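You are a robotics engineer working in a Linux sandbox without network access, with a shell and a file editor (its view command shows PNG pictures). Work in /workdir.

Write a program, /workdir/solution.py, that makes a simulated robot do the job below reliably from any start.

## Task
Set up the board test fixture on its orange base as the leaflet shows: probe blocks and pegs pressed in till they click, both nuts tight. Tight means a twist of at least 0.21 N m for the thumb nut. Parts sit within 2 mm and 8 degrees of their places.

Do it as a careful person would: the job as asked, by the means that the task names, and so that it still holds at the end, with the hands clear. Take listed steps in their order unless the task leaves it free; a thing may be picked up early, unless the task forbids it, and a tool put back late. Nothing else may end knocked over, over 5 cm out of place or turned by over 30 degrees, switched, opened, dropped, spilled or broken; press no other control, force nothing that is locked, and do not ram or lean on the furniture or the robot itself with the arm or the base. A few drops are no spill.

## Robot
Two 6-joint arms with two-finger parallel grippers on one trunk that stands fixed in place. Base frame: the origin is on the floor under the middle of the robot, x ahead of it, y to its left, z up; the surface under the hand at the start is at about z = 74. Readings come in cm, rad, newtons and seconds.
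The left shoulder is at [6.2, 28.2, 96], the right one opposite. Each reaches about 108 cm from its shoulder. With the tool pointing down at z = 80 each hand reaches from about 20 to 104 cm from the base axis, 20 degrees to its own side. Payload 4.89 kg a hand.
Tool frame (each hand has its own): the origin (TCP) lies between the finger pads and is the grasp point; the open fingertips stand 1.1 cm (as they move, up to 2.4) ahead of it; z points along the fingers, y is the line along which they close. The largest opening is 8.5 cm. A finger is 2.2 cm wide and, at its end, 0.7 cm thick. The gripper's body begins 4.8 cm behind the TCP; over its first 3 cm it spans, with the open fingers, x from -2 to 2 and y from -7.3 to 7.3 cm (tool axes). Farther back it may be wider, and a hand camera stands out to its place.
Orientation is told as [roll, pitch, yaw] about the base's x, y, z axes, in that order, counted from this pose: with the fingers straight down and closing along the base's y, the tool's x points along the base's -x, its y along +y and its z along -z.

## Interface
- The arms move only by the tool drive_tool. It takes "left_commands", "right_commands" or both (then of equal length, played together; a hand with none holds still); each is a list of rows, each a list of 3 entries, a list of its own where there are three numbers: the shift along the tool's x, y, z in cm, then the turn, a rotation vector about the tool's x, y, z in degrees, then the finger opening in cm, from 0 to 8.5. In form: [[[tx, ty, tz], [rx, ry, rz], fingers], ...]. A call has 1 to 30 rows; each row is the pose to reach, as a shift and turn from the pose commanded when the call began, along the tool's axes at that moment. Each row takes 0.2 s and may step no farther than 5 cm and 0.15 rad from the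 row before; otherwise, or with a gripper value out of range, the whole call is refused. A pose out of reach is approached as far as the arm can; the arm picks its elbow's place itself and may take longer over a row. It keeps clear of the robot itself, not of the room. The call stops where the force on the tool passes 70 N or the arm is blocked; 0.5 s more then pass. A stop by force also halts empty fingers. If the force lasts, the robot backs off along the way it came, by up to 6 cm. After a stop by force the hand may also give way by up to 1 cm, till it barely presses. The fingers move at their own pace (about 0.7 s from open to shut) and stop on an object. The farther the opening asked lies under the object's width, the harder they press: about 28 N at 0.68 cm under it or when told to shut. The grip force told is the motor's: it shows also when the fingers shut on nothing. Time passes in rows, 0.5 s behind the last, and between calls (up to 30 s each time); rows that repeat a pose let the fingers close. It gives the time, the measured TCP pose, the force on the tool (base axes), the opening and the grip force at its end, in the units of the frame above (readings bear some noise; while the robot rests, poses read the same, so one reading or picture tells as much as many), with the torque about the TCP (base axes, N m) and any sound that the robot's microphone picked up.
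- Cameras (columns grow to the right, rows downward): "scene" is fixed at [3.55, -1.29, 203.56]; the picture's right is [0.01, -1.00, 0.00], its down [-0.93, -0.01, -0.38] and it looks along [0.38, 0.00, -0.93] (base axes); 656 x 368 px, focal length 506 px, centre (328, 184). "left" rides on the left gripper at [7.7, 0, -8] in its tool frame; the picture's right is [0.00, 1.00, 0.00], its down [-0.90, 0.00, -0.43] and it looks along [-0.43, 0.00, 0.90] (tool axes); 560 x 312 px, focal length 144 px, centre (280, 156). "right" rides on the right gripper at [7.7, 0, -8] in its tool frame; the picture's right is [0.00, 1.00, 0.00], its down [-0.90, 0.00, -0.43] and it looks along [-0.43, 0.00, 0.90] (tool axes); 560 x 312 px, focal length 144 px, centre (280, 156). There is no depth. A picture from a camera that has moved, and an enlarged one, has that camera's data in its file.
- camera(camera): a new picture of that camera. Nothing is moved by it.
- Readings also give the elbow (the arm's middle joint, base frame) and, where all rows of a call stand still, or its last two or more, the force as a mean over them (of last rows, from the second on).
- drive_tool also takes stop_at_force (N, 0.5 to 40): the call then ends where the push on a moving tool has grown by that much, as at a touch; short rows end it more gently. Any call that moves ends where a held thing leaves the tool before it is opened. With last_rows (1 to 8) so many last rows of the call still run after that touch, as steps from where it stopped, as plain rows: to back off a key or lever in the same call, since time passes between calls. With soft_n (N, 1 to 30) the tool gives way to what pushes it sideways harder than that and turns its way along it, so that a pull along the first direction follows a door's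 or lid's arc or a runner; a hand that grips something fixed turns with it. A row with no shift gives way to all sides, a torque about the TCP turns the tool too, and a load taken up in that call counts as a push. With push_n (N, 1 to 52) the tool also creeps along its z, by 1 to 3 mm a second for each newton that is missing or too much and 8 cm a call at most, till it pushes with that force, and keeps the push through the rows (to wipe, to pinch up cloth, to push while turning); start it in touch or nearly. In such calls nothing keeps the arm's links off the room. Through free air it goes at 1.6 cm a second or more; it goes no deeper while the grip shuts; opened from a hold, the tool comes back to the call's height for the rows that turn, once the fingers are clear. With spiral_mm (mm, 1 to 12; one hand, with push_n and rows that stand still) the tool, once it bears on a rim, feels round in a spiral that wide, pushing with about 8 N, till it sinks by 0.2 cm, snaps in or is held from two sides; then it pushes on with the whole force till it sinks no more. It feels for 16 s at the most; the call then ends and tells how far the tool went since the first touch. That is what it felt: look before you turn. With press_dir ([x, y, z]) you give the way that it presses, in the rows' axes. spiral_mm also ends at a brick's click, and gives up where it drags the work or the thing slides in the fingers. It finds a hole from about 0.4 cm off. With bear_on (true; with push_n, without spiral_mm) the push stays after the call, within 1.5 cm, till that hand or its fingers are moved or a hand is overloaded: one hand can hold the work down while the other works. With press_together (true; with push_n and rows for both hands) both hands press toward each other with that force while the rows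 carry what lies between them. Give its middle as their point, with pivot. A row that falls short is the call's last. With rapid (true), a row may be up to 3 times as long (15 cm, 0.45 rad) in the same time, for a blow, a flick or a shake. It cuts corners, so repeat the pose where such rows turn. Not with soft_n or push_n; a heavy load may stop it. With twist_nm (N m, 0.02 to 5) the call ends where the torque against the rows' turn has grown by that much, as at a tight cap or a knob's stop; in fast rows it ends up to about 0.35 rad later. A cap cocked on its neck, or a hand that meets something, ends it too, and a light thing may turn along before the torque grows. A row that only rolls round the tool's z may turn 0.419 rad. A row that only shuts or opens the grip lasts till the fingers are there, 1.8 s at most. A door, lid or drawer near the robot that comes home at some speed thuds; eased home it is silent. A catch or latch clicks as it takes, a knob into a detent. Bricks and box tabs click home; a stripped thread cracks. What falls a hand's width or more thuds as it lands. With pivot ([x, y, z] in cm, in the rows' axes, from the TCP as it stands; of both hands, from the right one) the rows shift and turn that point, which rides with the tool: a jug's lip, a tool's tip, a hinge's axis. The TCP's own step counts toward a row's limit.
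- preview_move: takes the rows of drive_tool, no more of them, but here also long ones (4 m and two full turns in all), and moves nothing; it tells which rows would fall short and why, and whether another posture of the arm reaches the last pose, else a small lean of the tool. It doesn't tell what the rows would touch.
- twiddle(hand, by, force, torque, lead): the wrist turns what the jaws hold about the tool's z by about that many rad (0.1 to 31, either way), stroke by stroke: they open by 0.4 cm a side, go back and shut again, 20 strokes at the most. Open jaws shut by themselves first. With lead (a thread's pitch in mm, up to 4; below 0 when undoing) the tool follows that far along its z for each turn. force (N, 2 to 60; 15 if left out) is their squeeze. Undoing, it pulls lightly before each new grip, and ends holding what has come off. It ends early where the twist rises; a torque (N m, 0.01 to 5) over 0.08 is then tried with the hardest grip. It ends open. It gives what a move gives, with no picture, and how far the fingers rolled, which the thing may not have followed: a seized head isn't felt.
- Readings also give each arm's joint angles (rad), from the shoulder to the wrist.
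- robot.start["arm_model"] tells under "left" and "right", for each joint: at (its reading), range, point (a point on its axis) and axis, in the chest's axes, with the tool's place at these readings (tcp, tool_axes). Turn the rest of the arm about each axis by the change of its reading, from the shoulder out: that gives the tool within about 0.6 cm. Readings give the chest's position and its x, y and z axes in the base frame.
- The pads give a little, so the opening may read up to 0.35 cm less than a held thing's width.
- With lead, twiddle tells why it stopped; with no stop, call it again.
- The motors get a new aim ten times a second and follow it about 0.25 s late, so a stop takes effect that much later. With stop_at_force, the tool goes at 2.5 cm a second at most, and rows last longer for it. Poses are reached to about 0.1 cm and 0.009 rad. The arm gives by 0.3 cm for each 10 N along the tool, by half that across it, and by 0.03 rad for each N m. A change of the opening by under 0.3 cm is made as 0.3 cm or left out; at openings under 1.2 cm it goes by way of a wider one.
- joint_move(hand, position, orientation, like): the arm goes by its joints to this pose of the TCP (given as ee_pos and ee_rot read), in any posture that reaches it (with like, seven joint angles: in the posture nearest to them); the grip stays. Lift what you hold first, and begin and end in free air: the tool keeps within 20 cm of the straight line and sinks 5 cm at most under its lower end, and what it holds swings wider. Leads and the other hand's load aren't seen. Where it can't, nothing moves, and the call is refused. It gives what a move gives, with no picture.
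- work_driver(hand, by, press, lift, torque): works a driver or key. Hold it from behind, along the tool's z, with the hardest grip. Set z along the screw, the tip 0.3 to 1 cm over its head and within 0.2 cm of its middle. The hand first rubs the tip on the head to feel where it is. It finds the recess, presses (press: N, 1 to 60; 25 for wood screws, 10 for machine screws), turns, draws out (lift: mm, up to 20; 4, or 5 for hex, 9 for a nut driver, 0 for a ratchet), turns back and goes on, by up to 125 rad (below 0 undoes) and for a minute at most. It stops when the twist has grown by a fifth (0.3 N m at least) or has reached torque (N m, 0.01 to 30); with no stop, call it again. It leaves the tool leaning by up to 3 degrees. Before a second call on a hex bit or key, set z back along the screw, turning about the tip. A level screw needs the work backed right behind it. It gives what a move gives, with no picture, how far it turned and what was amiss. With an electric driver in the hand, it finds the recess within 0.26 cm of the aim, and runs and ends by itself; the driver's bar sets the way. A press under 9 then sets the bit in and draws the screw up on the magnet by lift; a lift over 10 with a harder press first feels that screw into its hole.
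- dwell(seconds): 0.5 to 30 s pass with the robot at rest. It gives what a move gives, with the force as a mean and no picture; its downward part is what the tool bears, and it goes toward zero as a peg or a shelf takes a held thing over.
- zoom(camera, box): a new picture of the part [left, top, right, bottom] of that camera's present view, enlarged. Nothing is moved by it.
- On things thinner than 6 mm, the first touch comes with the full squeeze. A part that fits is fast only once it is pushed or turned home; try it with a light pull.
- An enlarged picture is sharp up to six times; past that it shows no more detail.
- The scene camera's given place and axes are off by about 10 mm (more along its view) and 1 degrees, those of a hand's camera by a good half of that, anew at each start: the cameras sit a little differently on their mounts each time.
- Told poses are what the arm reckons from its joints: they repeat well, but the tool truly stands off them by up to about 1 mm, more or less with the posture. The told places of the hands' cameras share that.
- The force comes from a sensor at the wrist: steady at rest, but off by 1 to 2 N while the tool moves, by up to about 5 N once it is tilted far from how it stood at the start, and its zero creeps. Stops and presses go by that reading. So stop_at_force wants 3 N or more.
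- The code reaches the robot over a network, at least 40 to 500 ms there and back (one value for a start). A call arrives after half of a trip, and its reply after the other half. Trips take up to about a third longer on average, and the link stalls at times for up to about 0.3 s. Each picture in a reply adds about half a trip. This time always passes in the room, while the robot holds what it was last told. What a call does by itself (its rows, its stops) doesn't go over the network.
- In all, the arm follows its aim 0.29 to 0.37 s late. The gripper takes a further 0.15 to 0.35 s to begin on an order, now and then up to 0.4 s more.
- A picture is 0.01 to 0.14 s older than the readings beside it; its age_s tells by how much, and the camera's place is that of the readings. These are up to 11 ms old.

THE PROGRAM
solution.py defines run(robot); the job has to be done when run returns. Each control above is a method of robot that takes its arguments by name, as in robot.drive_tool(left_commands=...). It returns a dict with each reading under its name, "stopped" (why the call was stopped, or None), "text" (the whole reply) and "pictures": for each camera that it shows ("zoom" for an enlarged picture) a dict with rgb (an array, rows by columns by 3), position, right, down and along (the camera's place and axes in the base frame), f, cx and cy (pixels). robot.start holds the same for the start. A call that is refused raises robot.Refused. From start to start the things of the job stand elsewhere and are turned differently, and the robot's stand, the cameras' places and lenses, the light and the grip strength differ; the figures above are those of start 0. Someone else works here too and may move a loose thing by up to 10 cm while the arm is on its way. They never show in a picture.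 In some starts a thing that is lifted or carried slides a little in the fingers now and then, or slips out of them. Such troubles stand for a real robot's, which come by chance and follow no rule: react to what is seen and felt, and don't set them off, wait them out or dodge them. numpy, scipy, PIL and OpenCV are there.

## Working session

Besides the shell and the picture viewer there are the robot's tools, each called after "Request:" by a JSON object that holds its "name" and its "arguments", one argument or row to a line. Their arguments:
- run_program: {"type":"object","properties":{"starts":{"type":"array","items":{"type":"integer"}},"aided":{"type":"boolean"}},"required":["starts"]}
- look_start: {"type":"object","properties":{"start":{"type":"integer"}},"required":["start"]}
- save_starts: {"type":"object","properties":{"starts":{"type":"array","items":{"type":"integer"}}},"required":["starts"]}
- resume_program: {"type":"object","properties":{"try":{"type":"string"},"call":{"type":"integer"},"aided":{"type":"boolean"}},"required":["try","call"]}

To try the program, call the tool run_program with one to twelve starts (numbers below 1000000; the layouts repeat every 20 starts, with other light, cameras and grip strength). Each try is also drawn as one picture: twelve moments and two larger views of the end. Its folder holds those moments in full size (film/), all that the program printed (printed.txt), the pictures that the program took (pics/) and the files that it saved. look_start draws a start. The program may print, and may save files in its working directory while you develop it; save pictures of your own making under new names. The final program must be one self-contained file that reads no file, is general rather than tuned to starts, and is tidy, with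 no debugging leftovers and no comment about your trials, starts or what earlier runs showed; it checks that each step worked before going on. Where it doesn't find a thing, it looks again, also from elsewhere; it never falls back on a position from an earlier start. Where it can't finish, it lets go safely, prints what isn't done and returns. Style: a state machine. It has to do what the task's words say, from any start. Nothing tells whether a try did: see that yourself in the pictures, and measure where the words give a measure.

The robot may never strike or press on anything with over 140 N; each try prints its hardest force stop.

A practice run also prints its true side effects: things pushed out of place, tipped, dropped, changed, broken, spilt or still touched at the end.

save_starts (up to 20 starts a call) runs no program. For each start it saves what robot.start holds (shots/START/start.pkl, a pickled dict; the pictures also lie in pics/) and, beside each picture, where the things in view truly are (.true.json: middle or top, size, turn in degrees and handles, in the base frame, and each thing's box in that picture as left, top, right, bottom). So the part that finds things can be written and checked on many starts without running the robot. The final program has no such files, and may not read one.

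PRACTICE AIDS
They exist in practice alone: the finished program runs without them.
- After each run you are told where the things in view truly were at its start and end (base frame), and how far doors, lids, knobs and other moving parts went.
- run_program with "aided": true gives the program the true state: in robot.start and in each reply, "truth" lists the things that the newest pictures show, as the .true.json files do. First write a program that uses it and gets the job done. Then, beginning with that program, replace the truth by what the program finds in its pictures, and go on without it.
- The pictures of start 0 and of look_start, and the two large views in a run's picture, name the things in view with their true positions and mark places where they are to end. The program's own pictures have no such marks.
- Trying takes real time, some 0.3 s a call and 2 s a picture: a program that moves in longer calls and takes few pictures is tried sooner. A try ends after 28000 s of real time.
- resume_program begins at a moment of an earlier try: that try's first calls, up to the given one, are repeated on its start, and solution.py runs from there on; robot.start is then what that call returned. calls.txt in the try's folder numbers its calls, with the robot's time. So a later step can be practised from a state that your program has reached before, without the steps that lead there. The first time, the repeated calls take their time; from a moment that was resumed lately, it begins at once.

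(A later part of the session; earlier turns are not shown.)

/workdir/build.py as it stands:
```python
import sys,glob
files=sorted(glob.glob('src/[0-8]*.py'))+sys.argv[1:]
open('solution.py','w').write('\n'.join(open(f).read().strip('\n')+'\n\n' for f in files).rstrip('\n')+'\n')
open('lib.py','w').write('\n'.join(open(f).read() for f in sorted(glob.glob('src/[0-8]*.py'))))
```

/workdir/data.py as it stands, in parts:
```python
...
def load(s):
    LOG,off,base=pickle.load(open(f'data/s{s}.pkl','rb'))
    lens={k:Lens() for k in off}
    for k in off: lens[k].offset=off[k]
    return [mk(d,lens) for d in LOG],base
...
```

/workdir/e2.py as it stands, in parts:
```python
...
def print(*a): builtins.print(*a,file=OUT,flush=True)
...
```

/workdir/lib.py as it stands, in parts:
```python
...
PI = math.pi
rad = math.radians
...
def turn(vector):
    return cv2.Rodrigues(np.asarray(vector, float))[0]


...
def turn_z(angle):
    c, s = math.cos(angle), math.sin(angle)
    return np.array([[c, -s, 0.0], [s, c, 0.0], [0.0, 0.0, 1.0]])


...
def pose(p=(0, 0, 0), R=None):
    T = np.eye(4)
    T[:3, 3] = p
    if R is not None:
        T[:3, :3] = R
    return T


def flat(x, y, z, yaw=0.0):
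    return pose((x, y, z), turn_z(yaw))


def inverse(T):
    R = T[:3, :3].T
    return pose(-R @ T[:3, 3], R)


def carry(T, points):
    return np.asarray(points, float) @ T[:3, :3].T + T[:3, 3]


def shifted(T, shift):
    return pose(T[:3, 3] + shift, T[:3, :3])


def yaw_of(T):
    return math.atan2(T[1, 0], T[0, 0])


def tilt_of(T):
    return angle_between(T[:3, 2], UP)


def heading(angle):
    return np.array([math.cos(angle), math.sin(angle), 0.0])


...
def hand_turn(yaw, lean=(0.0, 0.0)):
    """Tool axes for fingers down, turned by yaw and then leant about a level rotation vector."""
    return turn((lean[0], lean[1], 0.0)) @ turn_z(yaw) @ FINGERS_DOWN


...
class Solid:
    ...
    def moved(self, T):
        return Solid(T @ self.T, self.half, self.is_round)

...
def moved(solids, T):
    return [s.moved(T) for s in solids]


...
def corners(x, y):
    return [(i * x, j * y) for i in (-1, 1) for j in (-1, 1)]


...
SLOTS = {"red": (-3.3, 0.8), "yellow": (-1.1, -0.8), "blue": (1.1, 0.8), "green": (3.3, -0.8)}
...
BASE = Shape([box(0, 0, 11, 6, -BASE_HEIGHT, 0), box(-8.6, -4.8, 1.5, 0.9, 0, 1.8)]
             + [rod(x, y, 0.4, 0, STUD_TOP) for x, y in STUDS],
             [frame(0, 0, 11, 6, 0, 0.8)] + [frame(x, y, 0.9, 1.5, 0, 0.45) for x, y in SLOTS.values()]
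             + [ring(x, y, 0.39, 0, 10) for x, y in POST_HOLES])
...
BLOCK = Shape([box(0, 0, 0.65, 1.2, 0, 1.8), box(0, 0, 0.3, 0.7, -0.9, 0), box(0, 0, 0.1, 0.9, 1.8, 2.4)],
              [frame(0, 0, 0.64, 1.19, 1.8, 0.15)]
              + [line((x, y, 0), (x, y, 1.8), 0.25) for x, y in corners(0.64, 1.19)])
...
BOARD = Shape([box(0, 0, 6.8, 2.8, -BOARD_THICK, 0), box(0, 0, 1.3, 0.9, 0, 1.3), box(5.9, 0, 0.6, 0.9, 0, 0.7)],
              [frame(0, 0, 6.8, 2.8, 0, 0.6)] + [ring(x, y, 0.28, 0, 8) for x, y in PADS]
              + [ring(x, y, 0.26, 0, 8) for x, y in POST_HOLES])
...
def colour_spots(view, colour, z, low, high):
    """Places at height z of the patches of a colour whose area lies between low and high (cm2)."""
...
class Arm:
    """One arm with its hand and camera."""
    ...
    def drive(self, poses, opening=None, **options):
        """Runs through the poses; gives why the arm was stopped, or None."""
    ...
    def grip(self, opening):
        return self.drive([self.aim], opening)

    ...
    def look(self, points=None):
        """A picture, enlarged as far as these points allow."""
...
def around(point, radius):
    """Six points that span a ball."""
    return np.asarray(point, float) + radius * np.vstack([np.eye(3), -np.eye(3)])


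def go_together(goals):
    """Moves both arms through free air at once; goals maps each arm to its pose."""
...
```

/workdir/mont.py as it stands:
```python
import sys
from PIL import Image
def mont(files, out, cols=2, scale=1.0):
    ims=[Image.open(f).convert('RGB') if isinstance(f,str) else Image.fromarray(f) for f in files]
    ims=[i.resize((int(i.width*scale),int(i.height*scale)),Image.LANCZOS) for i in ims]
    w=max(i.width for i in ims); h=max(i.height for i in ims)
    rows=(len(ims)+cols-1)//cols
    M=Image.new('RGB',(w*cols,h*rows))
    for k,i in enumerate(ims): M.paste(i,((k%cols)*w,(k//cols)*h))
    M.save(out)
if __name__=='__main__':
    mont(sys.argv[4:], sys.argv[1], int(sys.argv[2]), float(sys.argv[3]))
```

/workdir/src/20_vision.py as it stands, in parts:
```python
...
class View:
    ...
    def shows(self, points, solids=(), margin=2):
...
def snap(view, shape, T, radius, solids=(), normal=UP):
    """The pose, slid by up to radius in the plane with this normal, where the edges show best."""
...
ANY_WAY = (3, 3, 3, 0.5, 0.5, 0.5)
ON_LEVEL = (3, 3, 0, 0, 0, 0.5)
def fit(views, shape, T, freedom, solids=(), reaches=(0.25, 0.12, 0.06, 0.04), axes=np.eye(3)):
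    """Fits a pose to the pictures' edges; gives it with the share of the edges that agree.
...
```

```bash
cd /workdir && cat src/40_arm.py e2.py data.py
```

```text
# ---------------------------------------------------------------- the arms

class Trouble(Exception):
    """A step did not go as meant."""


def read_pose(reply, side):
    return pose(reply[side + "_ee_pos"], Rotation.from_euler("xyz", reply[side + "_ee_rot"]).as_matrix() @ FINGERS_DOWN)


class Arm:
    """One arm with its hand and camera."""

    def __init__(self, robot, side):
        start = robot.start
        self.robot, self.side, self.lens = robot, side, Lens()
        self.inward = 1 if side == "right" else -1
        model = start["arm_model"][side]
        points = np.array(model["point"], float)
        self.root = points[0] + start["chest position"]
        self.ranges = np.array(model["range"], float)[[0, 1, 3, 4, 5, 6]]
        axis, tool_z = np.array(model["axis"][1]), np.array(model["tool_axes"][2])
        in_plane = points - np.outer(points @ axis, axis)
        self.upper, self.fore = norm(in_plane[3] - in_plane[1]), norm(in_plane[4] - in_plane[3])
        self.aside = abs((points[5] - points[0]) @ axis)
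        self.ahead = abs((points[6] - points[5]) @ model["axis"][5])
        self.length = (np.array(model["tcp"]) - points[5]) @ tool_z
        self.note(start)
        self.aim, self.opening = self.T, min(self.width, 8.5)
        first = View(start["pictures"][side], self.lens)
        self.mount, self.wide = inverse(self.T) @ first.told, first

    def note(self, reply):
        side = self.side
        self.reply, self.T = reply, read_pose(reply, side)
        self.width, self.squeeze = reply[side + "_width"], reply[side + "_grasp_force"]
        self.force = np.array(reply.get(side + "_mean force", reply[side + "_wrist_force"]), float)

    # kinematics

    def posture(self, T):
        """The pan angle, the least room to a joint limit, and the wrist as balls; None out of reach."""
        z, s = T[:3, 2], self.inward
        wrist = T[:3, 3] - self.length * z
        d = wrist - self.root
        away = math.hypot(d[0], d[1])
        if away < self.aside + 8:
            return None
        pan = math.atan2(d[1], d[0]) - s * math.asin(self.aside / away)
        e, n = heading(pan), heading(pan + PI / 2)
        ze, zn = z @ e, z @ n
        if abs(zn) > 0.93:
            return None
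        link = unit(-z[2] * e + ze * UP)
        knee = wrist - self.ahead * link
        a, h = (knee - self.root) @ e, knee[2] - self.root[2]
        cosine = (a * a + h * h - self.upper ** 2 - self.fore ** 2) / (2 * self.upper * self.fore)
        if abs(cosine) > 0.97:
            return None
        elbow = math.acos(cosine)
        lift = math.atan2(a, h) - math.atan2(self.fore * math.sin(elbow), self.upper + self.fore * cosine)
        bend = lift + elbow + math.atan2(link[2], link @ e)
        roll = math.atan2(link @ T[:3, 1], -link @ T[:3, 0])
        angles = np.array([pan, lift, elbow, bend, math.acos(zn), roll])
        room = min((angles - self.ranges[:, 0]).min(), (self.ranges[:, 1] - angles).min())
        outer = knee - s * self.aside * n
        joint = self.root + self.upper * (math.sin(lift) * e + math.cos(lift) * UP)
        balls = [np.r_[c, 5.2] for c in (wrist, wrist - 2 * z, (wrist + knee) / 2, knee, knee - 2 * link,
                                         (knee + outer) / 2, outer, outer - 2 * s * n)]
        balls += [np.r_[outer + k * (joint - outer), 4.5] for k in (0.2, 0.4, 0.6)]
        return pan, room, np.array(balls), roll

    def unwound(self, T):
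        """The pose's yaw, counted on as the last joint counts it, and its lean."""
        yaw, lean = yaw_and_lean(T[:3, :3])
        posture = self.posture(T)
        near = 0.0 if posture is None else posture[0] - posture[3]
        return near + wrap(yaw - near), lean

    def between(self, A, B, speed=1.0):
        """Poses from A to B, one for each row, that never wind the last joint past its end."""
        (yaw0, lean0), (yaw1, lean1) = self.unwound(A), self.unwound(B)
        leaning = norm(lean1 - lean0)
        roll_only = gap(A, B) < 0.01 and leaning < 0.002
        count = max(1, math.ceil(max(gap(A, B) / 4.6, (abs(yaw1 - yaw0) + leaning) / (0.4 if roll_only else 0.14))
                                 / speed))
        return [pose(A[:3, 3] + s * (B[:3, 3] - A[:3, 3]), hand_turn(yaw0 + s * (yaw1 - yaw0), lean0 + s * (lean1 - lean0)))
                for s in np.arange(1, count + 1) / count]

    def path(self, goals, speed=1.0):
        poses = [self.aim]
        for goal in goals:
            poses += self.between(poses[-1], goal, speed)
        return poses[1:]

    # motion

    def rows(self, poses, openings):
        steps = [inverse(self.aim) @ T for T in poses]
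        return [[step[:3, 3].tolist(), np.degrees(turn_vector(step[:3, :3])).tolist(), float(np.clip(opening, 0, 8.5))]
                for step, opening in zip(steps, openings)]

    def drive(self, poses, opening=None, **options):
        """Runs through the poses; gives why the arm was stopped, or None."""
        opening = self.opening if opening is None else opening
        for k in range(0, len(poses), 30):
            some = poses[k:k + 30]
            reply = self.robot.drive_tool(**{self.side + "_commands": self.rows(some, [opening] * len(some))}, **options)
            self.note(reply)
            self.opening, self.aim = opening, some[-1]
            if reply["stopped"] or options.keys() & {"push_n", "soft_n"}:
                self.aim = self.T
            if reply["stopped"]:
                return reply["stopped"]
        return None

    def go(self, *goals, opening=None, speed=1.0):
        """Moves through free air."""
        stopped = self.drive(self.path(goals, speed), opening)
        if stopped:
            raise Trouble(f"the {self.side} arm was stopped: {stopped}")
        if gap(self.T, goals[-1]) > 1.0:
            self.aim = self.T
            raise Trouble(f"the {self.side} arm fell short of its aim")

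    def grip(self, opening):
        return self.drive([self.aim], opening)

    # seeing

    def camera_at(self, T):
        return T @ self.mount @ self.lens.offset

    def viewpoint(self, point, R, distance, above=0.2):
        """The tool pose with these axes from which the camera sees the point just above its middle."""
        C = R @ self.mount[:3, :3]
        return pose(point - distance * (C @ unit((0, -above, 1))) - R @ self.mount[:3, 3], R)

    def look(self, points=None):
        """A picture, enlarged as far as these points allow."""
        size = self.wide.size
        zoom = 1.0
        if points is not None:
            uv = self.wide.project(np.atleast_2d(points), self.camera_at(self.T))
            low, high = np.clip(uv.min(0), 0, size), np.clip(uv.max(0), 0, size)
            zoom = min(6.0, (size / np.maximum(high - low, 1)).min())
        if zoom < 1.1:
            picture = self.robot.camera(camera=self.side)["pictures"][self.side]
        else:
            span = np.ceil(size / zoom)
            corner = np.clip(np.round((low + high - span) / 2), 0, size - span)
            window = [int(v) for v in np.r_[corner, corner + span]]
            picture = self.robot.zoom(camera=self.side, box=window)["pictures"]["zoom"]
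        view = View(picture, self.lens)
        view.tool = view.told @ inverse(self.mount)
        view.screens = moved(hand_solids(self.width), view.tool)
        return view


def around(point, radius):
    """Six points that span a ball."""
    return np.asarray(point, float) + radius * np.vstack([np.eye(3), -np.eye(3)])


def go_together(goals):
    """Moves both arms through free air at once; goals maps each arm to its pose."""
    paths = {arm: arm.path([goal]) for arm, goal in goals.items()}
    count = max(len(path) for path in paths.values())
    for k in range(0, count, 30):
        some = {arm: (path + [path[-1]] * (count - len(path)))[k:k + 30] for arm, path in paths.items()}
        robot = next(iter(goals)).robot
        reply = robot.drive_tool(**{arm.side + "_commands": arm.rows(poses, [arm.opening] * len(poses))
                                    for arm, poses in some.items()})
        for arm, poses in some.items():
            arm.note(reply)
            arm.aim = arm.T if reply["stopped"] or gap(arm.T, poses[-1]) > 1.0 else poses[-1]
        if reply["stopped"]:
            raise Trouble(f"the arms were stopped: {reply['stopped']}")

import pickle
import builtins
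OUT=open("log.txt","w")
def print(*a): builtins.print(*a,file=OUT,flush=True)
LOG=[]
def keep(name,v,arm):
    LOG.append(dict(name=name,side=arm.side,rgb=v.rgb,told=v.told,f=v.f,centre=v.centre,tool=v.tool,width=arm.width))
    return v
def run(robot):
    L,R=Arm(robot,'left'),Arm(robot,'right')
    down=hand_turn(0)
    go_together({L:pose((54,22,103),down),R:pose((54,-22,103),down)})
    base=None
    for arm in (L,R):
        v=keep('first',arm.look(),arm)
        for p in colour_spots(v,'orange',TABLE_Z+BASE_HEIGHT,120,450):
            z=keep('firstzoom',arm.look(around(p,11)),arm)
            T=find_base(z,TABLE_Z)
            print(arm.side,p.round(1),None if T is None else T[:3,3].round(2))
            if T is not None: base=T
    bx,by=base[:2,3]
    for arm,other in ((L,R),(R,L)):
        park=pose((50,by+other.inward*-38,103),down)
        views=[]
        for k,(yaw,lean) in enumerate([(0,(0,0.3)),(1.3,(0.2,0)),(0.6,(0,-0.25)),(-0.6,(0.3,0)),(-1.3,(-0.25,0)),(0,(0,0))]):
            T=arm.viewpoint(base[:3,3],hand_turn(yaw*arm.inward,(lean[0]*arm.inward,lean[1])),25)
            print(T[:3,3].round(1),arm.posture(T) is not None)
            while arm.posture(T) is None: T=shifted(T,(-1,0,0))
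            if k==0: go_together({arm:T,other:park})
            else: arm.go(T)
            views.append(keep('cal',arm.look(carry(base,[(x,y,0) for x,y in corners(11.5,6.5)])),arm))
        b=calibrate(views,base)
        print('CAL',arm.side,arm.mount[:3,3].round(2),arm.lens.offset[:3,3].round(3),turn_vector(arm.lens.offset[:3,:3]).round(4),None if b is None else (b[:3,3].round(3),np.degrees(yaw_of(b)).round(2)))
        if b is not None: base=b
    for dx,dy in ((-22,-10),(-9,-10),(4,-10),(4,10),(-9,10),(-22,10)):
        goals={}
        for arm in (L,R):
            T=pose((bx+dx+7.7,by+dy-21*arm.inward,99),down)
            while arm.posture(T) is None: T=shifted(T,(-1,0,0))
            goals[arm]=T
        go_together(goals)
        for arm in (L,R):
            keep('survey',arm.look(carry(arm.camera_at(arm.T),[(-0.95,-0.8,1),(0.95,0.25,1)])),arm)
            if dx>-10: keep('wide',arm.look(),arm)
    pickle.dump((LOG,{a.side:a.lens.offset for a in (L,R)},base),open('log.pkl','wb'))
import pickle,json,numpy as np,cv2
from lib import *
from mont import mont
np.set_printoptions(precision=2,suppress=True,linewidth=170)
def mk(d,lens):
    T=d['told']; v=View(dict(rgb=d['rgb'],position=T[:3,3],right=T[:3,0],down=T[:3,1],along=T[:3,2],f=d['f'],cx=d['centre'][0],cy=d['centre'][1]),lens[d['side']])
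    v.tool=d['tool']; v.screens=moved(hand_solids(d['width']),d['tool']); v.name=d['name']; v.side=d['side']; return v
def load(s):
    LOG,off,base=pickle.load(open(f'data/s{s}.pkl','rb'))
    lens={k:Lens() for k in off}
    for k in off: lens[k].offset=off[k]
    return [mk(d,lens) for d in LOG],base
def truth(s): return json.load(open(f'shots/{s}/pics/000_scene.true.json'))['things']
def draw(v,items=(),sc=1,txt=None):
    im=cv2.resize(np.ascontiguousarray(v.rgb),None,fx=sc,fy=sc,interpolation=cv2.INTER_CUBIC)
    for sh,T in items:
        P,_=v.outline(sh,T)
        for u in v.project(P): cv2.circle(im,(int(u[0]*sc),int(u[1]*sc)),0 if sc<2 else 1,(255,0,255),-1)
    cv2.putText(im,txt or getattr(v,'name',''),(3,12),0,0.45,(255,255,0),1)
    return im
```

View /workdir/start0/pics/000_scene.png

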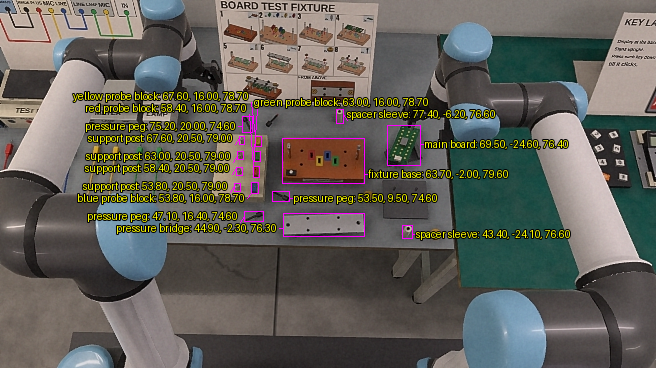

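```bash
cd /workdir && cat t10.py mont.py && ls runs | tail -8 && ls v && python -c "
import json
for t in json.load(open('shots/0/pics/000_scene.true.json'))['things']: print({k:v for k,v in t.items() if k!='box'})
"
```

```text
from data import *
import sys
def ortho(v,z,x0,x1,y0,y1,res):
    xs=np.arange(x1,x0,-res); ys=np.arange(y1,y0,-res)
    G=np.stack([*np.meshgrid(xs,ys,indexing='ij'),np.full((len(xs),len(ys)),z)],-1)
    return G
ims=[]
for s in map(int,sys.argv[1:]):
    V,b=load(s); V=[v for v in V if v.name=='survey']; bx,by=b[:2,3]
    G=ortho(None,74.5,bx-32,bx+32,by-50,by+52,0.125); best=np.full(G.shape[:2],1e9); out=np.zeros(G.shape,np.uint8)
    for v in V:
        ok=v.shows(G.reshape(-1,3)).reshape(G.shape[:2]); d=np.where(ok,norm(G-v.eye,axis=-1),2e9)
        m=d<best; out[m]=sample(np.ascontiguousarray(v.rgb),v.project(G))[m]; best=np.minimum(best,d)
    cv2.putText(out,str(s),(3,16),0,0.6,(255,255,0),2); ims.append(out)
mont(ims,'v/a.png',2,1)
import sys
from PIL import Image
def mont(files, out, cols=2, scale=1.0):
    ims=[Image.open(f).convert('RGB') if isinstance(f,str) else Image.fromarray(f) for f in files]
    ims=[i.resize((int(i.width*scale),int(i.height*scale)),Image.LANCZOS) for i in ims]
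    w=max(i.width for i in ims); h=max(i.height for i in ims)
    rows=(len(ims)+cols-1)//cols
    M=Image.new('RGB',(w*cols,h*rows))
    for k,i in enumerate(ims): M.paste(i,((k%cols)*w,(k//cols)*h))
    M.save(out)
if __name__=='__main__':
    mont(sys.argv[4:], sys.argv[1], int(sys.argv[2]), float(sys.argv[3]))
006_start8
006_start9
007_start13
007_start16
007_start17
007_start18
007_start19
007_start8
a.png
b.png
c.png
{'name': 'fixture base', 'centre': [63.7, -2.0, 79.6], 'size': [22.0, 12.0, 11.2], 'yaw': -90.0, 'tilt': 0, 'foot_top_z': [74.0, 85.2]}
{'name': 'support post', 'centre': [53.8, 20.5, 79.0], 'size': [1.3, 1.3, 4.4], 'yaw': -90.0, 'tilt': 0, 'foot_top_z': [76.8, 81.2]}
{'name': 'support post', 'centre': [58.4, 20.5, 79.0], 'size': [1.3, 1.3, 4.4], 'yaw': -90.0, 'tilt': 0, 'foot_top_z': [76.8, 81.2]}
{'name': 'support post', 'centre': [63.0, 20.5, 79.0], 'size': [1.3, 1.3, 4.4], 'yaw': -90.0, 'tilt': 0, 'foot_top_z': [76.8, 81.2]}
{'name': 'support post', 'centre': [67.6, 20.5, 79.0], 'size': [1.3, 1.3, 4.4], 'yaw': -90.0, 'tilt': 0, 'foot_top_z': [76.8, 81.2]}
{'name': 'main board', 'centre': [69.5, -24.6, 76.4], 'size': [13.6, 5.6, 1.5], 'yaw': 158.0, 'tilt': 14, 'foot_top_z': [74.0, 78.8]}
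{'name': 'pressure bridge', 'centre': [44.9, -2.3, 76.3], 'size': [21.2, 5.2, 1.0], 'yaw': -87.0, 'tilt': 0, 'foot_top_z': [75.8, 76.8]}
{'name': 'spacer sleeve', 'centre': [77.4, -6.2, 76.6], 'size': [1.8, 1.8, 5.2], 'yaw': -59.0, 'tilt': 0, 'foot_top_z': [74.0, 79.2]}
{'name': 'spacer sleeve', 'centre': [43.4, -24.1, 76.6], 'size': [1.8, 1.8, 5.2], 'yaw': 101.0, 'tilt': 0, 'foot_top_z': [74.0, 79.2]}
{'name': 'blue probe block', 'centre': [53.8, 16.0, 78.7], 'size': [1.3, 2.4, 3.3], 'yaw': -90.0, 'tilt': 0, 'foot_top_z': [77.0, 80.3]}
{'name': 'red probe block', 'centre': [58.4, 16.0, 78.7], 'size': [1.3, 2.4, 3.3], 'yaw': -90.0, 'tilt': 0, 'foot_top_z': [77.0, 80.3]}
{'name': 'green probe block', 'centre': [63.0, 16.0, 78.7], 'size': [1.3, 2.4, 3.3], 'yaw': -90.0, 'tilt': 0, 'foot_top_z': [77.0, 80.3]}
{'name': 'yellow probe block', 'centre': [67.6, 16.0, 78.7], 'size': [1.3, 2.4, 3.3], 'yaw': -90.0, 'tilt': 0, 'foot_top_z': [77.0, 80.3]}
{'name': 'pressure peg', 'centre': [53.5, 9.5, 74.6], 'size': [1.4, 1.4, 5.0], 'yaw': 61.0, 'tilt': 83, 'foot_top_z': [73.6, 75.6]}
{'name': 'pressure peg', 'centre': [47.1, 16.4, 74.6], 'size': [1.4, 1.4, 5.0], 'yaw': 114.0, 'tilt': 83, 'foot_top_z': [73.6, 75.6]}
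{'name': 'pressure peg', 'centre': [75.2, 20.0, 74.6], 'size': [1.4, 1.4, 5.0], 'yaw': -150.0, 'tilt': 83, 'foot_top_z': [73.6, 75.6]}
```

```bash
cd /workdir && python t10.py 0 4 13 19
```

```text
(no output)
```

View /workdir/v/a.png

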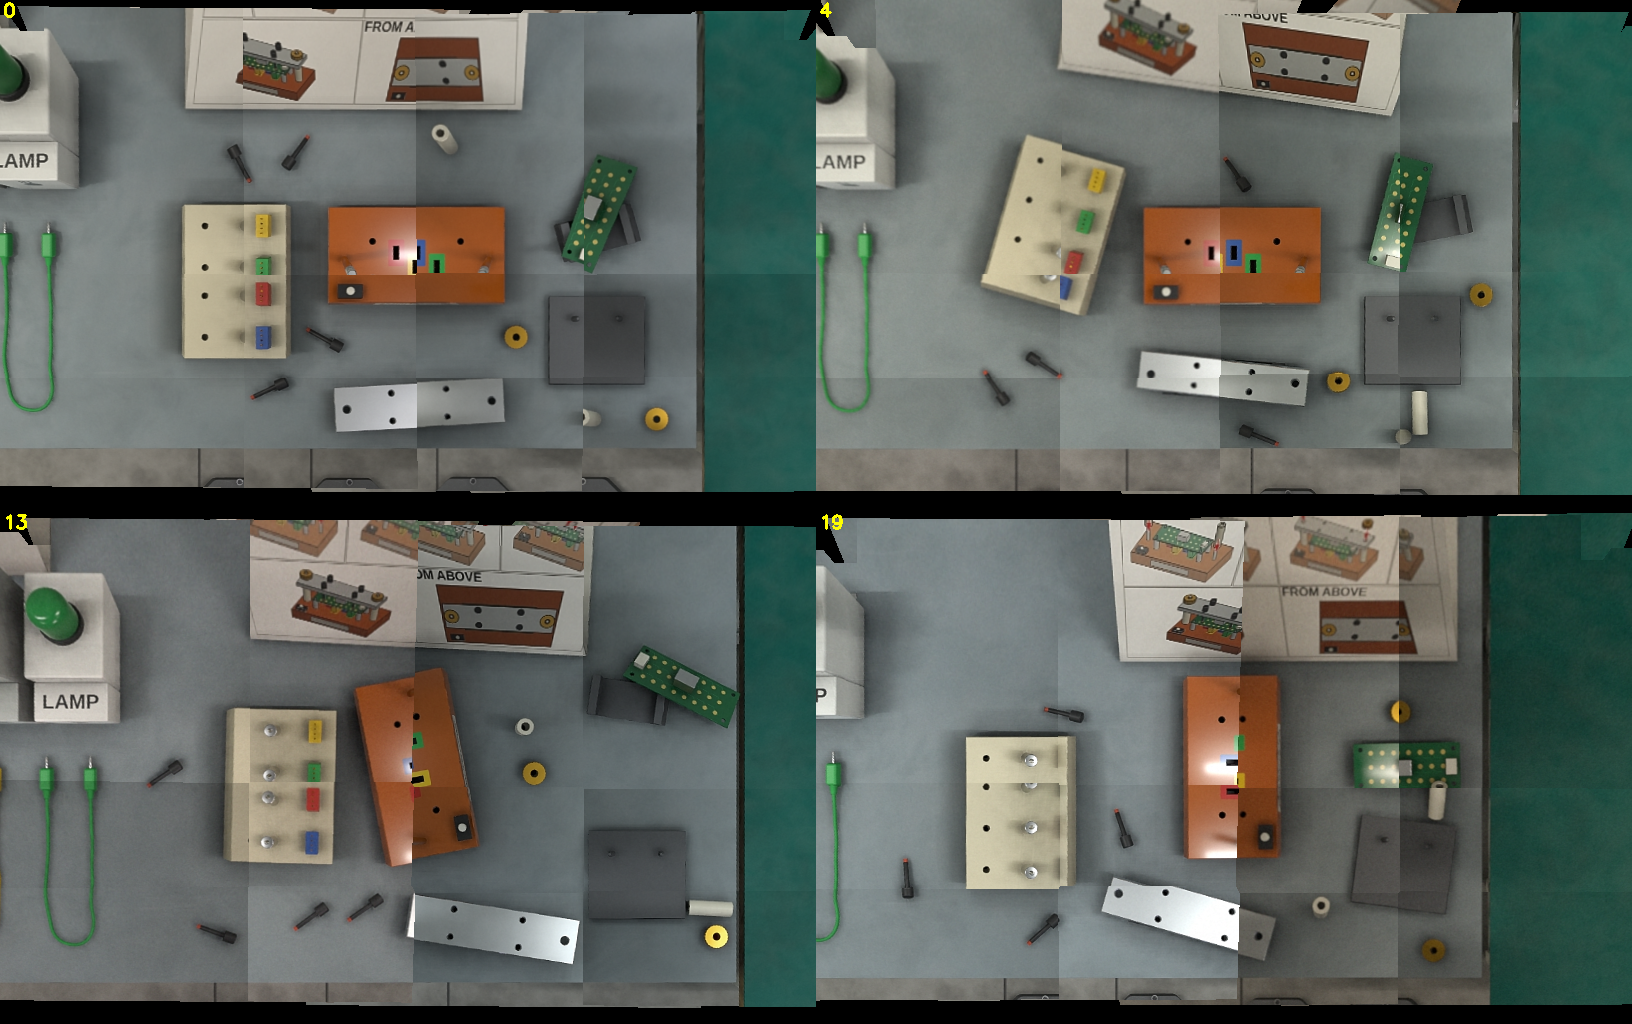

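```bash
cd /workdir && cat > dbg.py <<'EOF'

import pickle, builtins, os
OUT=open("log.txt","w")
np.set_printoptions(precision=3,suppress=True,linewidth=170)
def say(*a): builtins.print(*a,file=OUT,flush=True)
LOG=[]
def keep(name,v,arm):
    LOG.append(dict(name=name,side=arm.side,rgb=v.rgb,told=v.told,f=v.f,centre=v.centre,tool=v.tool,width=arm.width))
    return v
def dump(): pickle.dump(LOG,open('log.pkl','wb'))
def st(arm,tag):
    r=arm.reply
    say(f"{tag}: t={r['clock']:.1f} p={arm.T[:3,3]} F={arm.force.round(1)} M={np.round(r[arm.side+'_ft_torque'],2)} w={arm.width:.2f} g={arm.squeeze:.1f} stop={r['stopped']}")
def txt(arm):
    say('   TEXT', ' | '.join(l for l in arm.reply['text'].split('\n') if not l.startswith(('left_','right_','chest','clock'))))
def P(T): return f"{T[:3,3]} yaw {np.degrees(yaw_of(T)):.2f} tilt {np.degrees(tilt_of(T)):.2f}"
EOF
cat > x1.py <<'EOF'
def run(robot):
    try: go(robot)
    finally: dump()
def go(robot):
    L,R=Arm(robot,'left'),Arm(robot,'right')
    _,off,base=pickle.load(open('/workdir/data/s0.pkl','rb'))
    L.lens.offset,R.lens.offset=off['left'],off['right']
    say('base',P(base))
    down=hand_turn(0)
    go_together({L:pose((58,16,95),down),R:pose((50,-40,103),down)})
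    a=L
    for colour,x in (('blue',53.8),('red',58.4),('green',63.0),('yellow',67.6)):
        blk=flat(x,16.0,77.9,-PI/2)
        G=pose((0,0,2.75),hand_turn(0))
        T=blk@G
        a.go(shifted(T,(0,0,14)),shifted(T,(0,0,4.5)),opening=3.8)
        v=keep('hover',a.look(around(blk[:3,3]+[0,0,1],2.5)),a)
        b2,sh=fit([v],BLOCK,snap(v,BLOCK,blk,0.5),ON_LEVEL); say(colour,'fit',P(b2),sh)
        T=b2@G
        a.go(shifted(T,(0,0,2)),T); st(a,'at')
        a.grip(0); st(a,'grip')
        v=keep('gripped',a.look(around(blk[:3,3]+[0,0,1],2.0)),a)
        b3,sh=fit([v],BLOCK,b2,ON_LEVEL); say('  gripped',P(b3),sh)
        held=inverse(a.T)@b3
        a.go(shifted(T,(0,0,2)),speed=0.2); st(a,'lift')
        a.go(shifted(T,(0,0,14)))
        sl=base@flat(*SLOTS[colour],0)
        T=sl@G
        a.go(shifted(T,(0,0,14)),shifted(T,(0,0,4.5)))
        v=keep('base',a.look(carry(base,[(x,y,0) for x,y in corners(11.5,6.5)])),a)
        bs,sh=fit([v],BASE,base,ON_LEVEL,moved(BLOCK.solids,a.T@held)); say('  base',P(bs),sh)
        sl=bs@flat(*SLOTS[colour],0)
        T=sl@inverse(held)
        a.go(shifted(T,(0,0,1.6)))
        v=keep('pre',a.look(around(sl[:3,3]+[0,0,1.5],3.0)),a)
        b4,sh=fit([v],BLOCK,a.T@held,ON_LEVEL); say('  held',P(b4),sh,'pred',P(a.T@held))
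        bs2,sh=fit([v],BASE,bs,ON_LEVEL,moved(BLOCK.solids,a.T@held)); say('  base',P(bs2),sh)
        sl=bs2@flat(*SLOTS[colour],0)
        T=sl@inverse(b4)@a.T
        say('  aim',T[:3,3])
        a.go(shifted(T,(0,0,1.2)))
        for h in (0.8,0.5,0.3,0.15,0,-0.15,-0.3,-0.45,-0.6):
            a.drive([shifted(T,(0,0,h))]*3); st(a,f'  h{h}'); txt(a)
        keep('in',a.look(around(sl[:3,3]+[0,0,1.5],3.0)),a)
        a.drive([shifted(T,(0,0,0))]*2)
        a.grip(3.4); st(a,'open')
        a.go(shifted(T,(0,0,4.5)))
        keep('after',a.look(around(sl[:3,3]+[0,0,1.5],3.0)),a)
        a.go(shifted(T,(0,0,14)))
EOF
python build.py dbg.py x1.py
```

```text
(no output)
```

Request:
{"name": "run_program", "arguments": {
  "starts": [0]
}}

```text
start 0: the program ran to its end; ended at 129 s after 109 calls; force stops 0; side effects: none; picture: runs/008_start0/film.png
truly, at the start (base frame, cm): fixture base middle [63.7, -2.0, 79.6], turned -90.0 degrees; support post middle [53.8, 20.5, 79.0], turned -90.0 degrees; support post middle [58.4, 20.5, 79.0], turned -90.0 degrees; support post middle [63.0, 20.5, 79.0], turned -90.0 degrees; support post middle [67.6, 20.5, 79.0], turned -90.0 degrees; main board middle [69.5, -24.6, 76.4], turned 158.0 degrees; pressure bridge middle [44.9, -2.3, 76.3], turned -87.0 degrees; spacer sleeve middle [77.4, -6.2, 76.6], turned -59.0 degrees; spacer sleeve middle [43.4, -24.1, 76.6], turned 101.0 degrees; blue probe block middle [53.8, 16.0, 78.7], turned -90.0 degrees; red probe block middle [58.4, 16.0, 78.7], turned -90.0 degrees; green probe block middle [63.0, 16.0, 78.7], turned -90.0 degrees; yellow probe block middle [67.6, 16.0, 78.7], turned -90.0 degrees; pressure peg middle [53.5, 9.5, 74.6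], turned 61.0 degrees; pressure peg middle [47.1, 16.4, 74.6], turned 114.0 degrees; pressure peg middle [75.2, 20.0, 74.6], turned -150.0 degrees
truly, at the end (base frame, cm): fixture base middle [63.7, -2.0, 79.6], turned -90.0 degrees; support post middle [53.8, 20.5, 79.0], turned -90.0 degrees; support post middle [58.4, 20.5, 79.0], turned -90.0 degrees; support post middle [63.0, 20.5, 79.0], turned -90.0 degrees; support post middle [67.6, 20.5, 79.0], turned -90.0 degrees; main board middle [69.5, -24.6, 76.4], turned 158.0 degrees; pressure bridge middle [44.9, -2.3, 76.3], turned -87.0 degrees; spacer sleeve middle [77.4, -6.2, 76.6], turned -59.0 degrees; spacer sleeve middle [43.4, -24.1, 76.6], turned 101.0 degrees; blue probe block middle [64.5, -3.1, 77.9], turned -89.0 degrees; red probe block middle [64.5, 1.3, 77.9], turned -90.0 degrees; green probe block middle [62.9, -5.3, 77.9], turned -89.0 degrees; yellow probe block middle [62.9, -0.9, 77.9], turned -90.0 degrees; pressure peg middle [53.5, 9.5, 74.6], turned 61.0 degrees; pressure peg middle [47.1, 16.4, 74.6], turned 114.0 degrees; pressure peg middle [75.2, 20.0, 74.6], turned -150.0 degrees
```

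```bash
cd /workdir && cut -c1-230 runs/008_start0/log.txt | awk '/TEXT/{ if (length($0)>12) print; next} {print}' | head -75
```

```text
base [63.761 -2.    77.353] yaw -89.98 tilt 0.00
blue fit [53.854 15.978 77.9  ] yaw -89.92 tilt 0.00 1.0
at: t=7.0 p=[53.86 15.99 80.69] F=[0.  0.1 0.3] M=[-0.02 -0.01  0.03] w=3.80 g=0.0 stop=None
grip: t=8.4 p=[53.86 16.   80.67] F=[-0.2 -0.1  0.2] M=[ 0.01 -0.05  0.03] w=2.41 g=28.0 stop=None
  gripped [53.854 15.955 77.9  ] yaw -90.08 tilt 0.00 0.9375
lift: t=10.0 p=[53.82 16.01 82.59] F=[-0.5 -0.5 -0.2] M=[ 0.06 -0.07  0.01] w=2.41 g=27.5 stop=None
  base [63.735 -1.95  77.353] yaw -89.96 tilt 0.00 0.8679245283018868
  held [64.586 -3.002 78.95 ] yaw -90.00 tilt 0.00 0.9375 pred [64.584 -3.025 78.95 ] yaw -90.08 tilt 0.00
  base [63.747 -1.964 77.353] yaw -89.67 tilt 0.00 0.9259259259259259
  aim [64.557 -3.037 80.123]
  h0.8: t=17.6 p=[64.59 -2.98 80.88] F=[-0.2 -0.2  0.3] M=[ 0.   -0.04  0.03] w=2.41 g=27.3 stop=None
   TEXT left joints allow a turn about the tool's z of: [1.92, -4.014]
  h0.5: t=19.0 p=[64.6  -3.07 80.72] F=[-0.1 -2.6  3.3] M=[-0.06  0.02  0.01] w=2.41 g=27.8 stop=None
   TEXT left joints allow a turn about the tool's z of: [1.92, -4.014]
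  h0.3: t=20.4 p=[64.58 -3.07 80.68] F=[-1.9 -2.4  5.5] M=[-0.08  0.03  0.02] w=2.41 g=28.4 stop=None
   TEXT left joints allow a turn about the tool's z of: [1.92, -4.014]
  h0.15: t=21.8 p=[64.55 -3.07 80.63] F=[-2.5 -2.   7.5] M=[-0.03  0.02  0.02] w=2.41 g=27.9 stop=None
   TEXT left joints allow a turn about the tool's z of: [1.92, -4.014]
  h0: t=23.2 p=[64.54 -3.08 80.41] F=[-1.6 -2.3  6.2] M=[-0.08 -0.01  0.04] w=2.41 g=27.4 stop=None
   TEXT left joints allow a turn about the tool's z of: [1.92, -4.014]
  h-0.15: t=24.6 p=[64.54 -3.08 80.37] F=[-1.8 -2.   7.9] M=[-0.03 -0.02  0.04] w=2.41 g=28.4 stop=None
   TEXT left joints allow a turn about the tool's z of: [1.92, -4.014]
  h-0.3: t=26.1 p=[64.54 -3.09 80.29] F=[-2.3 -1.6 10. ] M=[-0.05 -0.01  0.04] w=2.41 g=27.8 stop=None
   TEXT left joints allow a turn about the tool's z of: [1.92, -4.014]
  h-0.45: t=27.5 p=[64.54 -3.07 80.24] F=[-2.8 -1.3 12.1] M=[0.   0.07 0.03] w=2.41 g=28.2 stop=None
   TEXT left joints allow a turn about the tool's z of: [1.92, -4.014]
  h-0.6: t=28.9 p=[64.54 -3.1  79.88] F=[-1.1 -2.6  7.3] M=[-0.01  0.05  0.03] w=2.41 g=27.6 stop=None
   TEXT left joints allow a turn about the tool's z of: [1.92, -4.014] | heard: snap
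open: t=32.1 p=[64.54 -3.11 79.88] F=[ 0.  -0.4  0.1] M=[0.05 0.01 0.03] w=3.41 g=0.1 stop=None
red fit [58.464 15.991 77.9  ] yaw -89.92 tilt 0.00 1.0
at: t=38.6 p=[58.46 16.06 80.65] F=[-0.8  0.2  0.3] M=[-0.03 -0.1   0.02] w=3.80 g=0.0 stop=None
grip: t=40.0 p=[58.45 16.07 80.65] F=[-0.6  0.   0.3] M=[ 0.   -0.05  0.02] w=2.41 g=27.4 stop=None
  gripped [58.446 15.991 77.9  ] yaw -89.64 tilt 0.00 1.0
lift: t=41.6 p=[58.45 16.02 82.64] F=[-0.4 -0.3 -0.2] M=[ 0.02 -0.06  0.  ] w=2.41 g=27.9 stop=None
  base [63.71  -1.947 77.353] yaw -89.99 tilt 0.00 0.7768595041322314
  held [64.798  1.406 78.95 ] yaw -90.03 tilt 0.00 0.7608695652173914 pred [64.556  1.391 78.95 ] yaw -89.64 tilt 0.00
  base [63.74  -1.972 77.353] yaw -90.09 tilt 0.00 0.8823529411764706
  aim [64.307  1.392 80.103]
  h0.8: t=49.0 p=[64.32  1.35 80.86] F=[-0.  -0.4 -0.3] M=[ 0.06 -0.01  0.01] w=2.41 g=27.5 stop=None
   TEXT left joints allow a turn about the tool's z of: [1.92, -4.189]
  h0.5: t=50.4 p=[64.36  1.33 80.78] F=[ 0.4 -0.4  3.8] M=[-0.04  0.02  0.02] w=2.41 g=27.9 stop=None
   TEXT left joints allow a turn about the tool's z of: [1.92, -4.189]
  h0.3: t=51.8 p=[64.36  1.34 80.77] F=[ 1.2 -1.2  7.1] M=[-0.11  0.02  0.02] w=2.41 g=28.3 stop=None
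   TEXT left joints allow a turn about the tool's z of: [1.92, -4.189]
  h0.15: t=53.2 p=[64.44  1.35 80.64] F=[ 2.6 -1.5  6.7] M=[-0.1  -0.11  0.01] w=2.41 g=28.2 stop=None
   TEXT left joints allow a turn about the tool's z of: [1.92, -4.189]
  h0: t=54.6 p=[64.45  1.31 80.44] F=[ 2.2 -2.1  6. ] M=[-0.05 -0.14  0.  ] w=2.41 g=28.2 stop=None
   TEXT left joints allow a turn about the tool's z of: [1.92, -4.189]
  h-0.15: t=56.0 p=[64.45  1.31 80.39] F=[ 2.4 -1.9  8.2] M=[-0.06 -0.09  0.01] w=2.41 g=27.5 stop=None
   TEXT left joints allow a turn about the tool's z of: [1.92, -4.189]
  h-0.3: t=57.5 p=[64.47  1.32 80.3 ] F=[ 1.9 -1.6 10.2] M=[ 0.03 -0.09  0.  ] w=2.41 g=27.5 stop=None
   TEXT left joints allow a turn about the tool's z of: [1.92, -4.189]
  h-0.45: t=58.9 p=[64.46  1.33 80.26] F=[ 1.3 -1.4 12.3] M=[ 0.01 -0.12  0.01] w=2.41 g=27.6 stop=None
   TEXT left joints allow a turn about the tool's z of: [1.92, -4.189]
  h-0.6: t=60.3 p=[64.45  1.34 79.86] F=[ 2.4 -2.1  8.2] M=[ 0.02 -0.13  0.02] w=2.41 g=28.3 stop=None
   TEXT left joints allow a turn about the tool's z of: [1.92, -4.189] | heard: snap
open: t=63.5 p=[64.46  1.34 79.86] F=[-0.4 -0.4  0.1] M=[ 0.07 -0.04  0.03] w=3.41 g=0.0 stop=None
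green fit [63.045 16.008 77.9  ] yaw -89.84 tilt 0.00 1.0
at: t=69.7 p=[63.04 16.02 80.63] F=[-0.3 -1.2  0.4] M=[ 0.18 -0.05  0.03] w=3.80 g=0.1 stop=None
grip: t=71.3 p=[63.05 16.03 80.6 ] F=[-0.5 -0.7  0.3] M=[ 0.1  -0.08  0.02] w=2.41 g=28.1 stop=None
  gripped [63.033 15.935 77.9  ] yaw -89.77 tilt 0.00 0.9411764705882353
lift: t=72.9 p=[63.04 16.04 82.63] F=[-0.5 -0.2  0. ] M=[ 0.03 -0.07 -0.01] w=2.41 g=27.6 stop=None
  base [63.751 -1.944 77.353] yaw -89.74 tilt 0.00 0.8957055214723927
  held [62.949 -5.197 78.94 ] yaw -89.79 tilt 0.00 1.0 pred [62.953 -5.245 78.94 ] yaw -89.77 tilt 0.00
  base [63.689 -1.908 77.353] yaw -88.99 tilt 0.00 0.5833333333333334
  aim [62.968 -5.175 80.053]
  h0.8: t=80.6 p=[62.94 -5.14 80.8 ] F=[-0.4 -0.2  0. ] M=[-0.02 -0.01  0.02] w=2.41 g=27.9 stop=None
   TEXT left joints allow a turn about the tool's z of: [1.92, -4.014]
  h0.5: t=82.0 p=[62.96 -5.24 80.6 ] F=[-0.6 -2.9  2.6] M=[-0.06 -0.12  0.02] w=2.41 g=27.7 stop=None
   TEXT left joints allow a turn about the tool's z of: [1.92, -4.014]
  h0.3: t=83.4 p=[62.96 -5.25 80.55] F=[-1.6 -2.7  5.3] M=[-0.06 -0.03  0.01] w=2.41 g=27.8 stop=None
   TEXT left joints allow a turn about the tool's z of: [1.92, -4.014]
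  h0.15: t=84.8 p=[62.94 -5.26 80.36] F=[-1.3 -2.9  5.6] M=[-0.05 -0.03  0.02] w=2.41 g=28.0 stop=None
   TEXT left joints allow a turn about the tool's z of: [1.92, -4.014]
  h0: t=86.2 p=[62.94 -5.27 80.32] F=[-1.2 -2.6  6.5] M=[-0.07 -0.05  0.02] w=2.41 g=27.9 stop=None
```

```bash
cd /workdir && cat > sh.py <<'EOF'
import sys,pickle,glob,numpy as np,cv2
from mont import mont
run=sorted(glob.glob(f'runs/{int(sys.argv[1]):03d}_*'))[0] if sys.argv[1].isdigit() else sys.argv[1]
LOG=pickle.load(open(run+'/log.pkl','rb'))
if isinstance(LOG,tuple): LOG=LOG[0]
cols=int(sys.argv[2]); sc=float(sys.argv[3])
sel=sys.argv[4:]
ims=[]
for k,d in enumerate(LOG):
    if not sel or str(k) in sel or d['name'] in sel or any('-' in s and s[0].isdigit() and int(s.split('-')[0])<=k<=int(s.split('-')[1]) for s in sel):
        im=np.ascontiguousarray(d['rgb']).copy(); cv2.putText(im,f"{k} {d['name']}",(3,14),0,0.55,(255,255,0),1); ims.append(im)
print(len(LOG),len(ims)); mont(ims,'v/a.png',cols,sc)
EOF
python sh.py 8 3 0.9 0-11
```

```text
24 12
```

View /workdir/v/a.png

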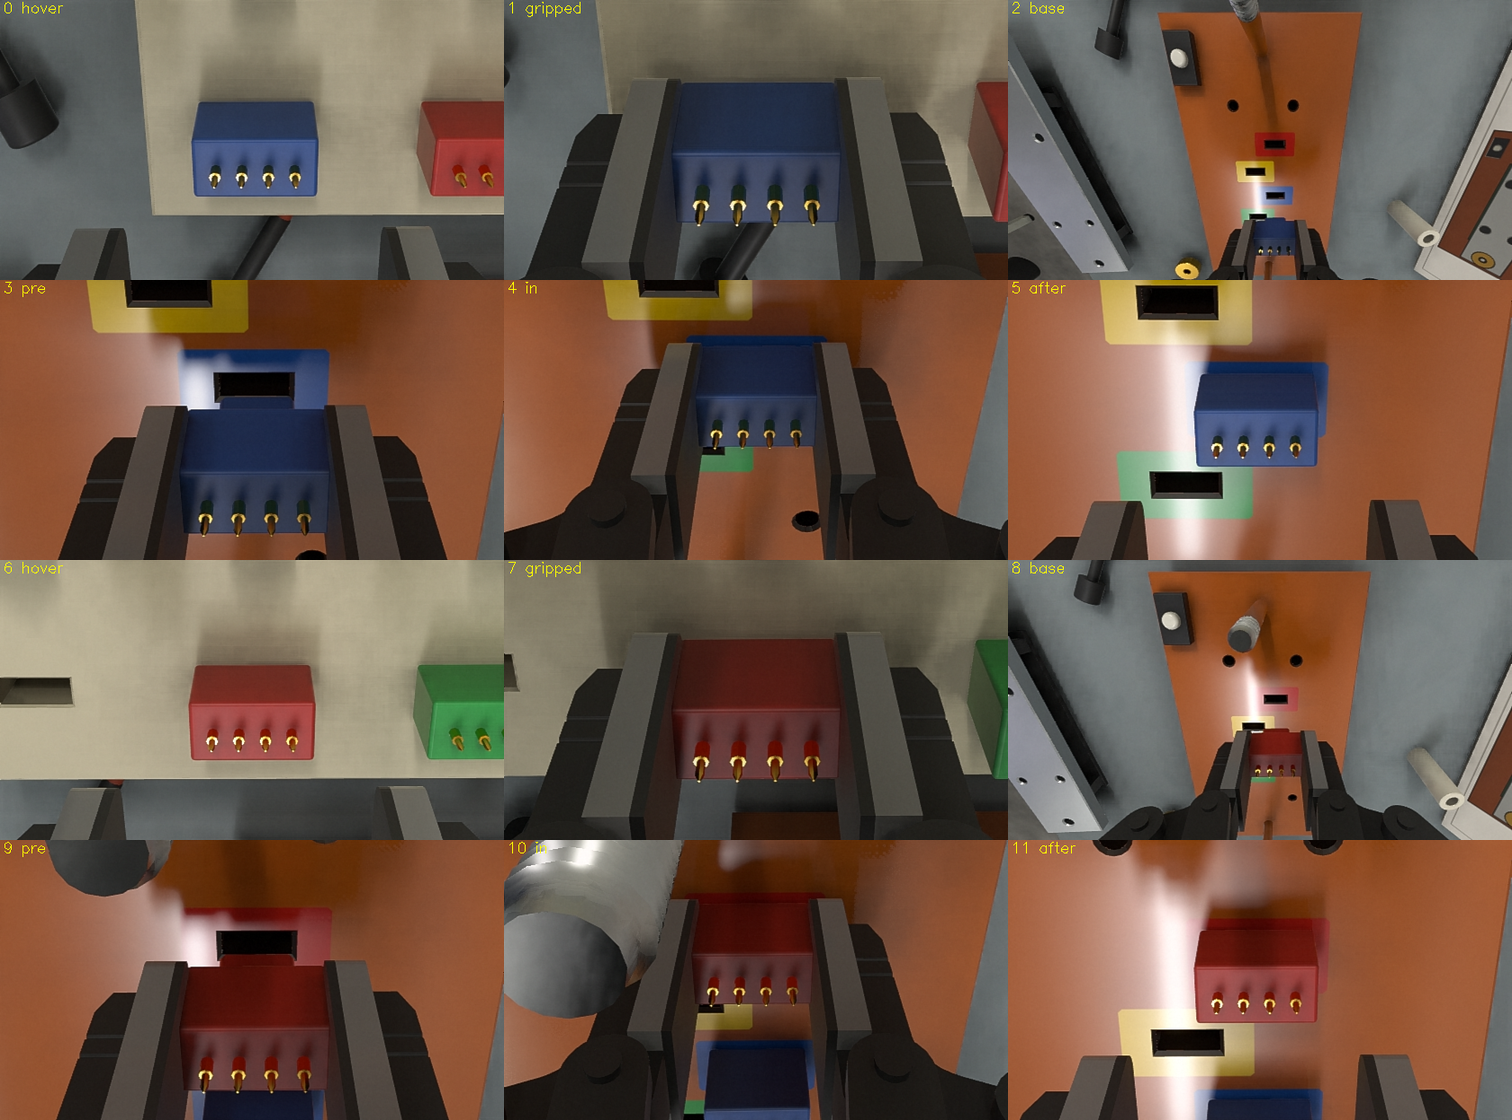

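```bash
cd /workdir && tail -3 runs/008_start0/calls.txt | cut -c1-200; cat > t11.py <<'EOF'
from data import *
V,b=load(0); V=[v for v in V if v.name=='survey']
best=None
for a in range(0,360,20):
    R=turn(rad(14)*heading(rad(a)))@turn_z(rad(158))
    T=pose(np.array([69.5,-24.6,76.4])-0.55*R[:,2],R)
    vs=[v for v in V if v.shows(T[:3,3])[0]]
    T,sh=fit(vs,BOARD,T,ANY_WAY,reaches=(0.5,0.3,0.2,0.1,0.06))
    if best is None or sh>best[0]: best=(sh,T)
print(best[0]); print(repr(best[1].round(4)), np.degrees(tilt_of(best[1])))
import pickle; pickle.dump(best[1],open('data/board0.pkl','wb'))
for t in [(57.2,-14.5),(47,-32)]: pass
for v in V:
    print(v.side,[p.round(1) for p in colour_spots(v,'yellow',75.4,3,12)])
EOF
python t11.py
```

```text
107 127.4 s drive_tool
108 127.5 s zoom
109 129.0 s drive_tool
0.9601895734597157
array([[ -0.92,  -0.34,   0.22,  69.43],
       [  0.36,  -0.93,   0.1 , -24.68],
       [  0.17,   0.17,   0.97,  76.06],
       [  0.  ,   0.  ,   0.  ,   1.  ]]) 14.12962901035053
left [array([ 53.6, -14.1,  75.4]), array([64.3, -1.6, 75.4])]
right [array([ 43.4, -32.1,  75.4]), array([ 53.7, -14.6,  75.4]), array([64.3,  1.1, 75.4])]
left [array([ 53.7, -14.1,  75.4]), array([63.4, -1.6, 75.4]), array([69.3, 16.9, 75.4])]
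right [array([ 53.7, -14.5,  75.4])]
left [array([61.9, -1.6, 75.4]), array([67.6, 16.9, 75.4])]
right []
left [array([67.6, 14.2, 75.4])]
right [array([ 68.1, -36.7,  75.4]), array([62.5, -0.1, 75.4]), array([ 87.9, -36.7,  75.4])]
left [array([69.3, 14.2, 75.4])]
right [array([ 54.5, -36.7,  75.4]), array([ 53.7, -14.4,  75.4]), array([63.4, -0.1, 75.4]), array([69.3, 18.9, 75.4]), array([ 74.4, -36.7,  75.4])]
left [array([64.2, -2.9, 75.4])]
right [array([ 38.8, -36.3,  75.4]), array([ 43.5, -32.1,  75.4]), array([ 53.7, -14.4,  75.4]), array([ 59.6, -36.7,  75.4]), array([64.3, -0.1, 75.4])]
```

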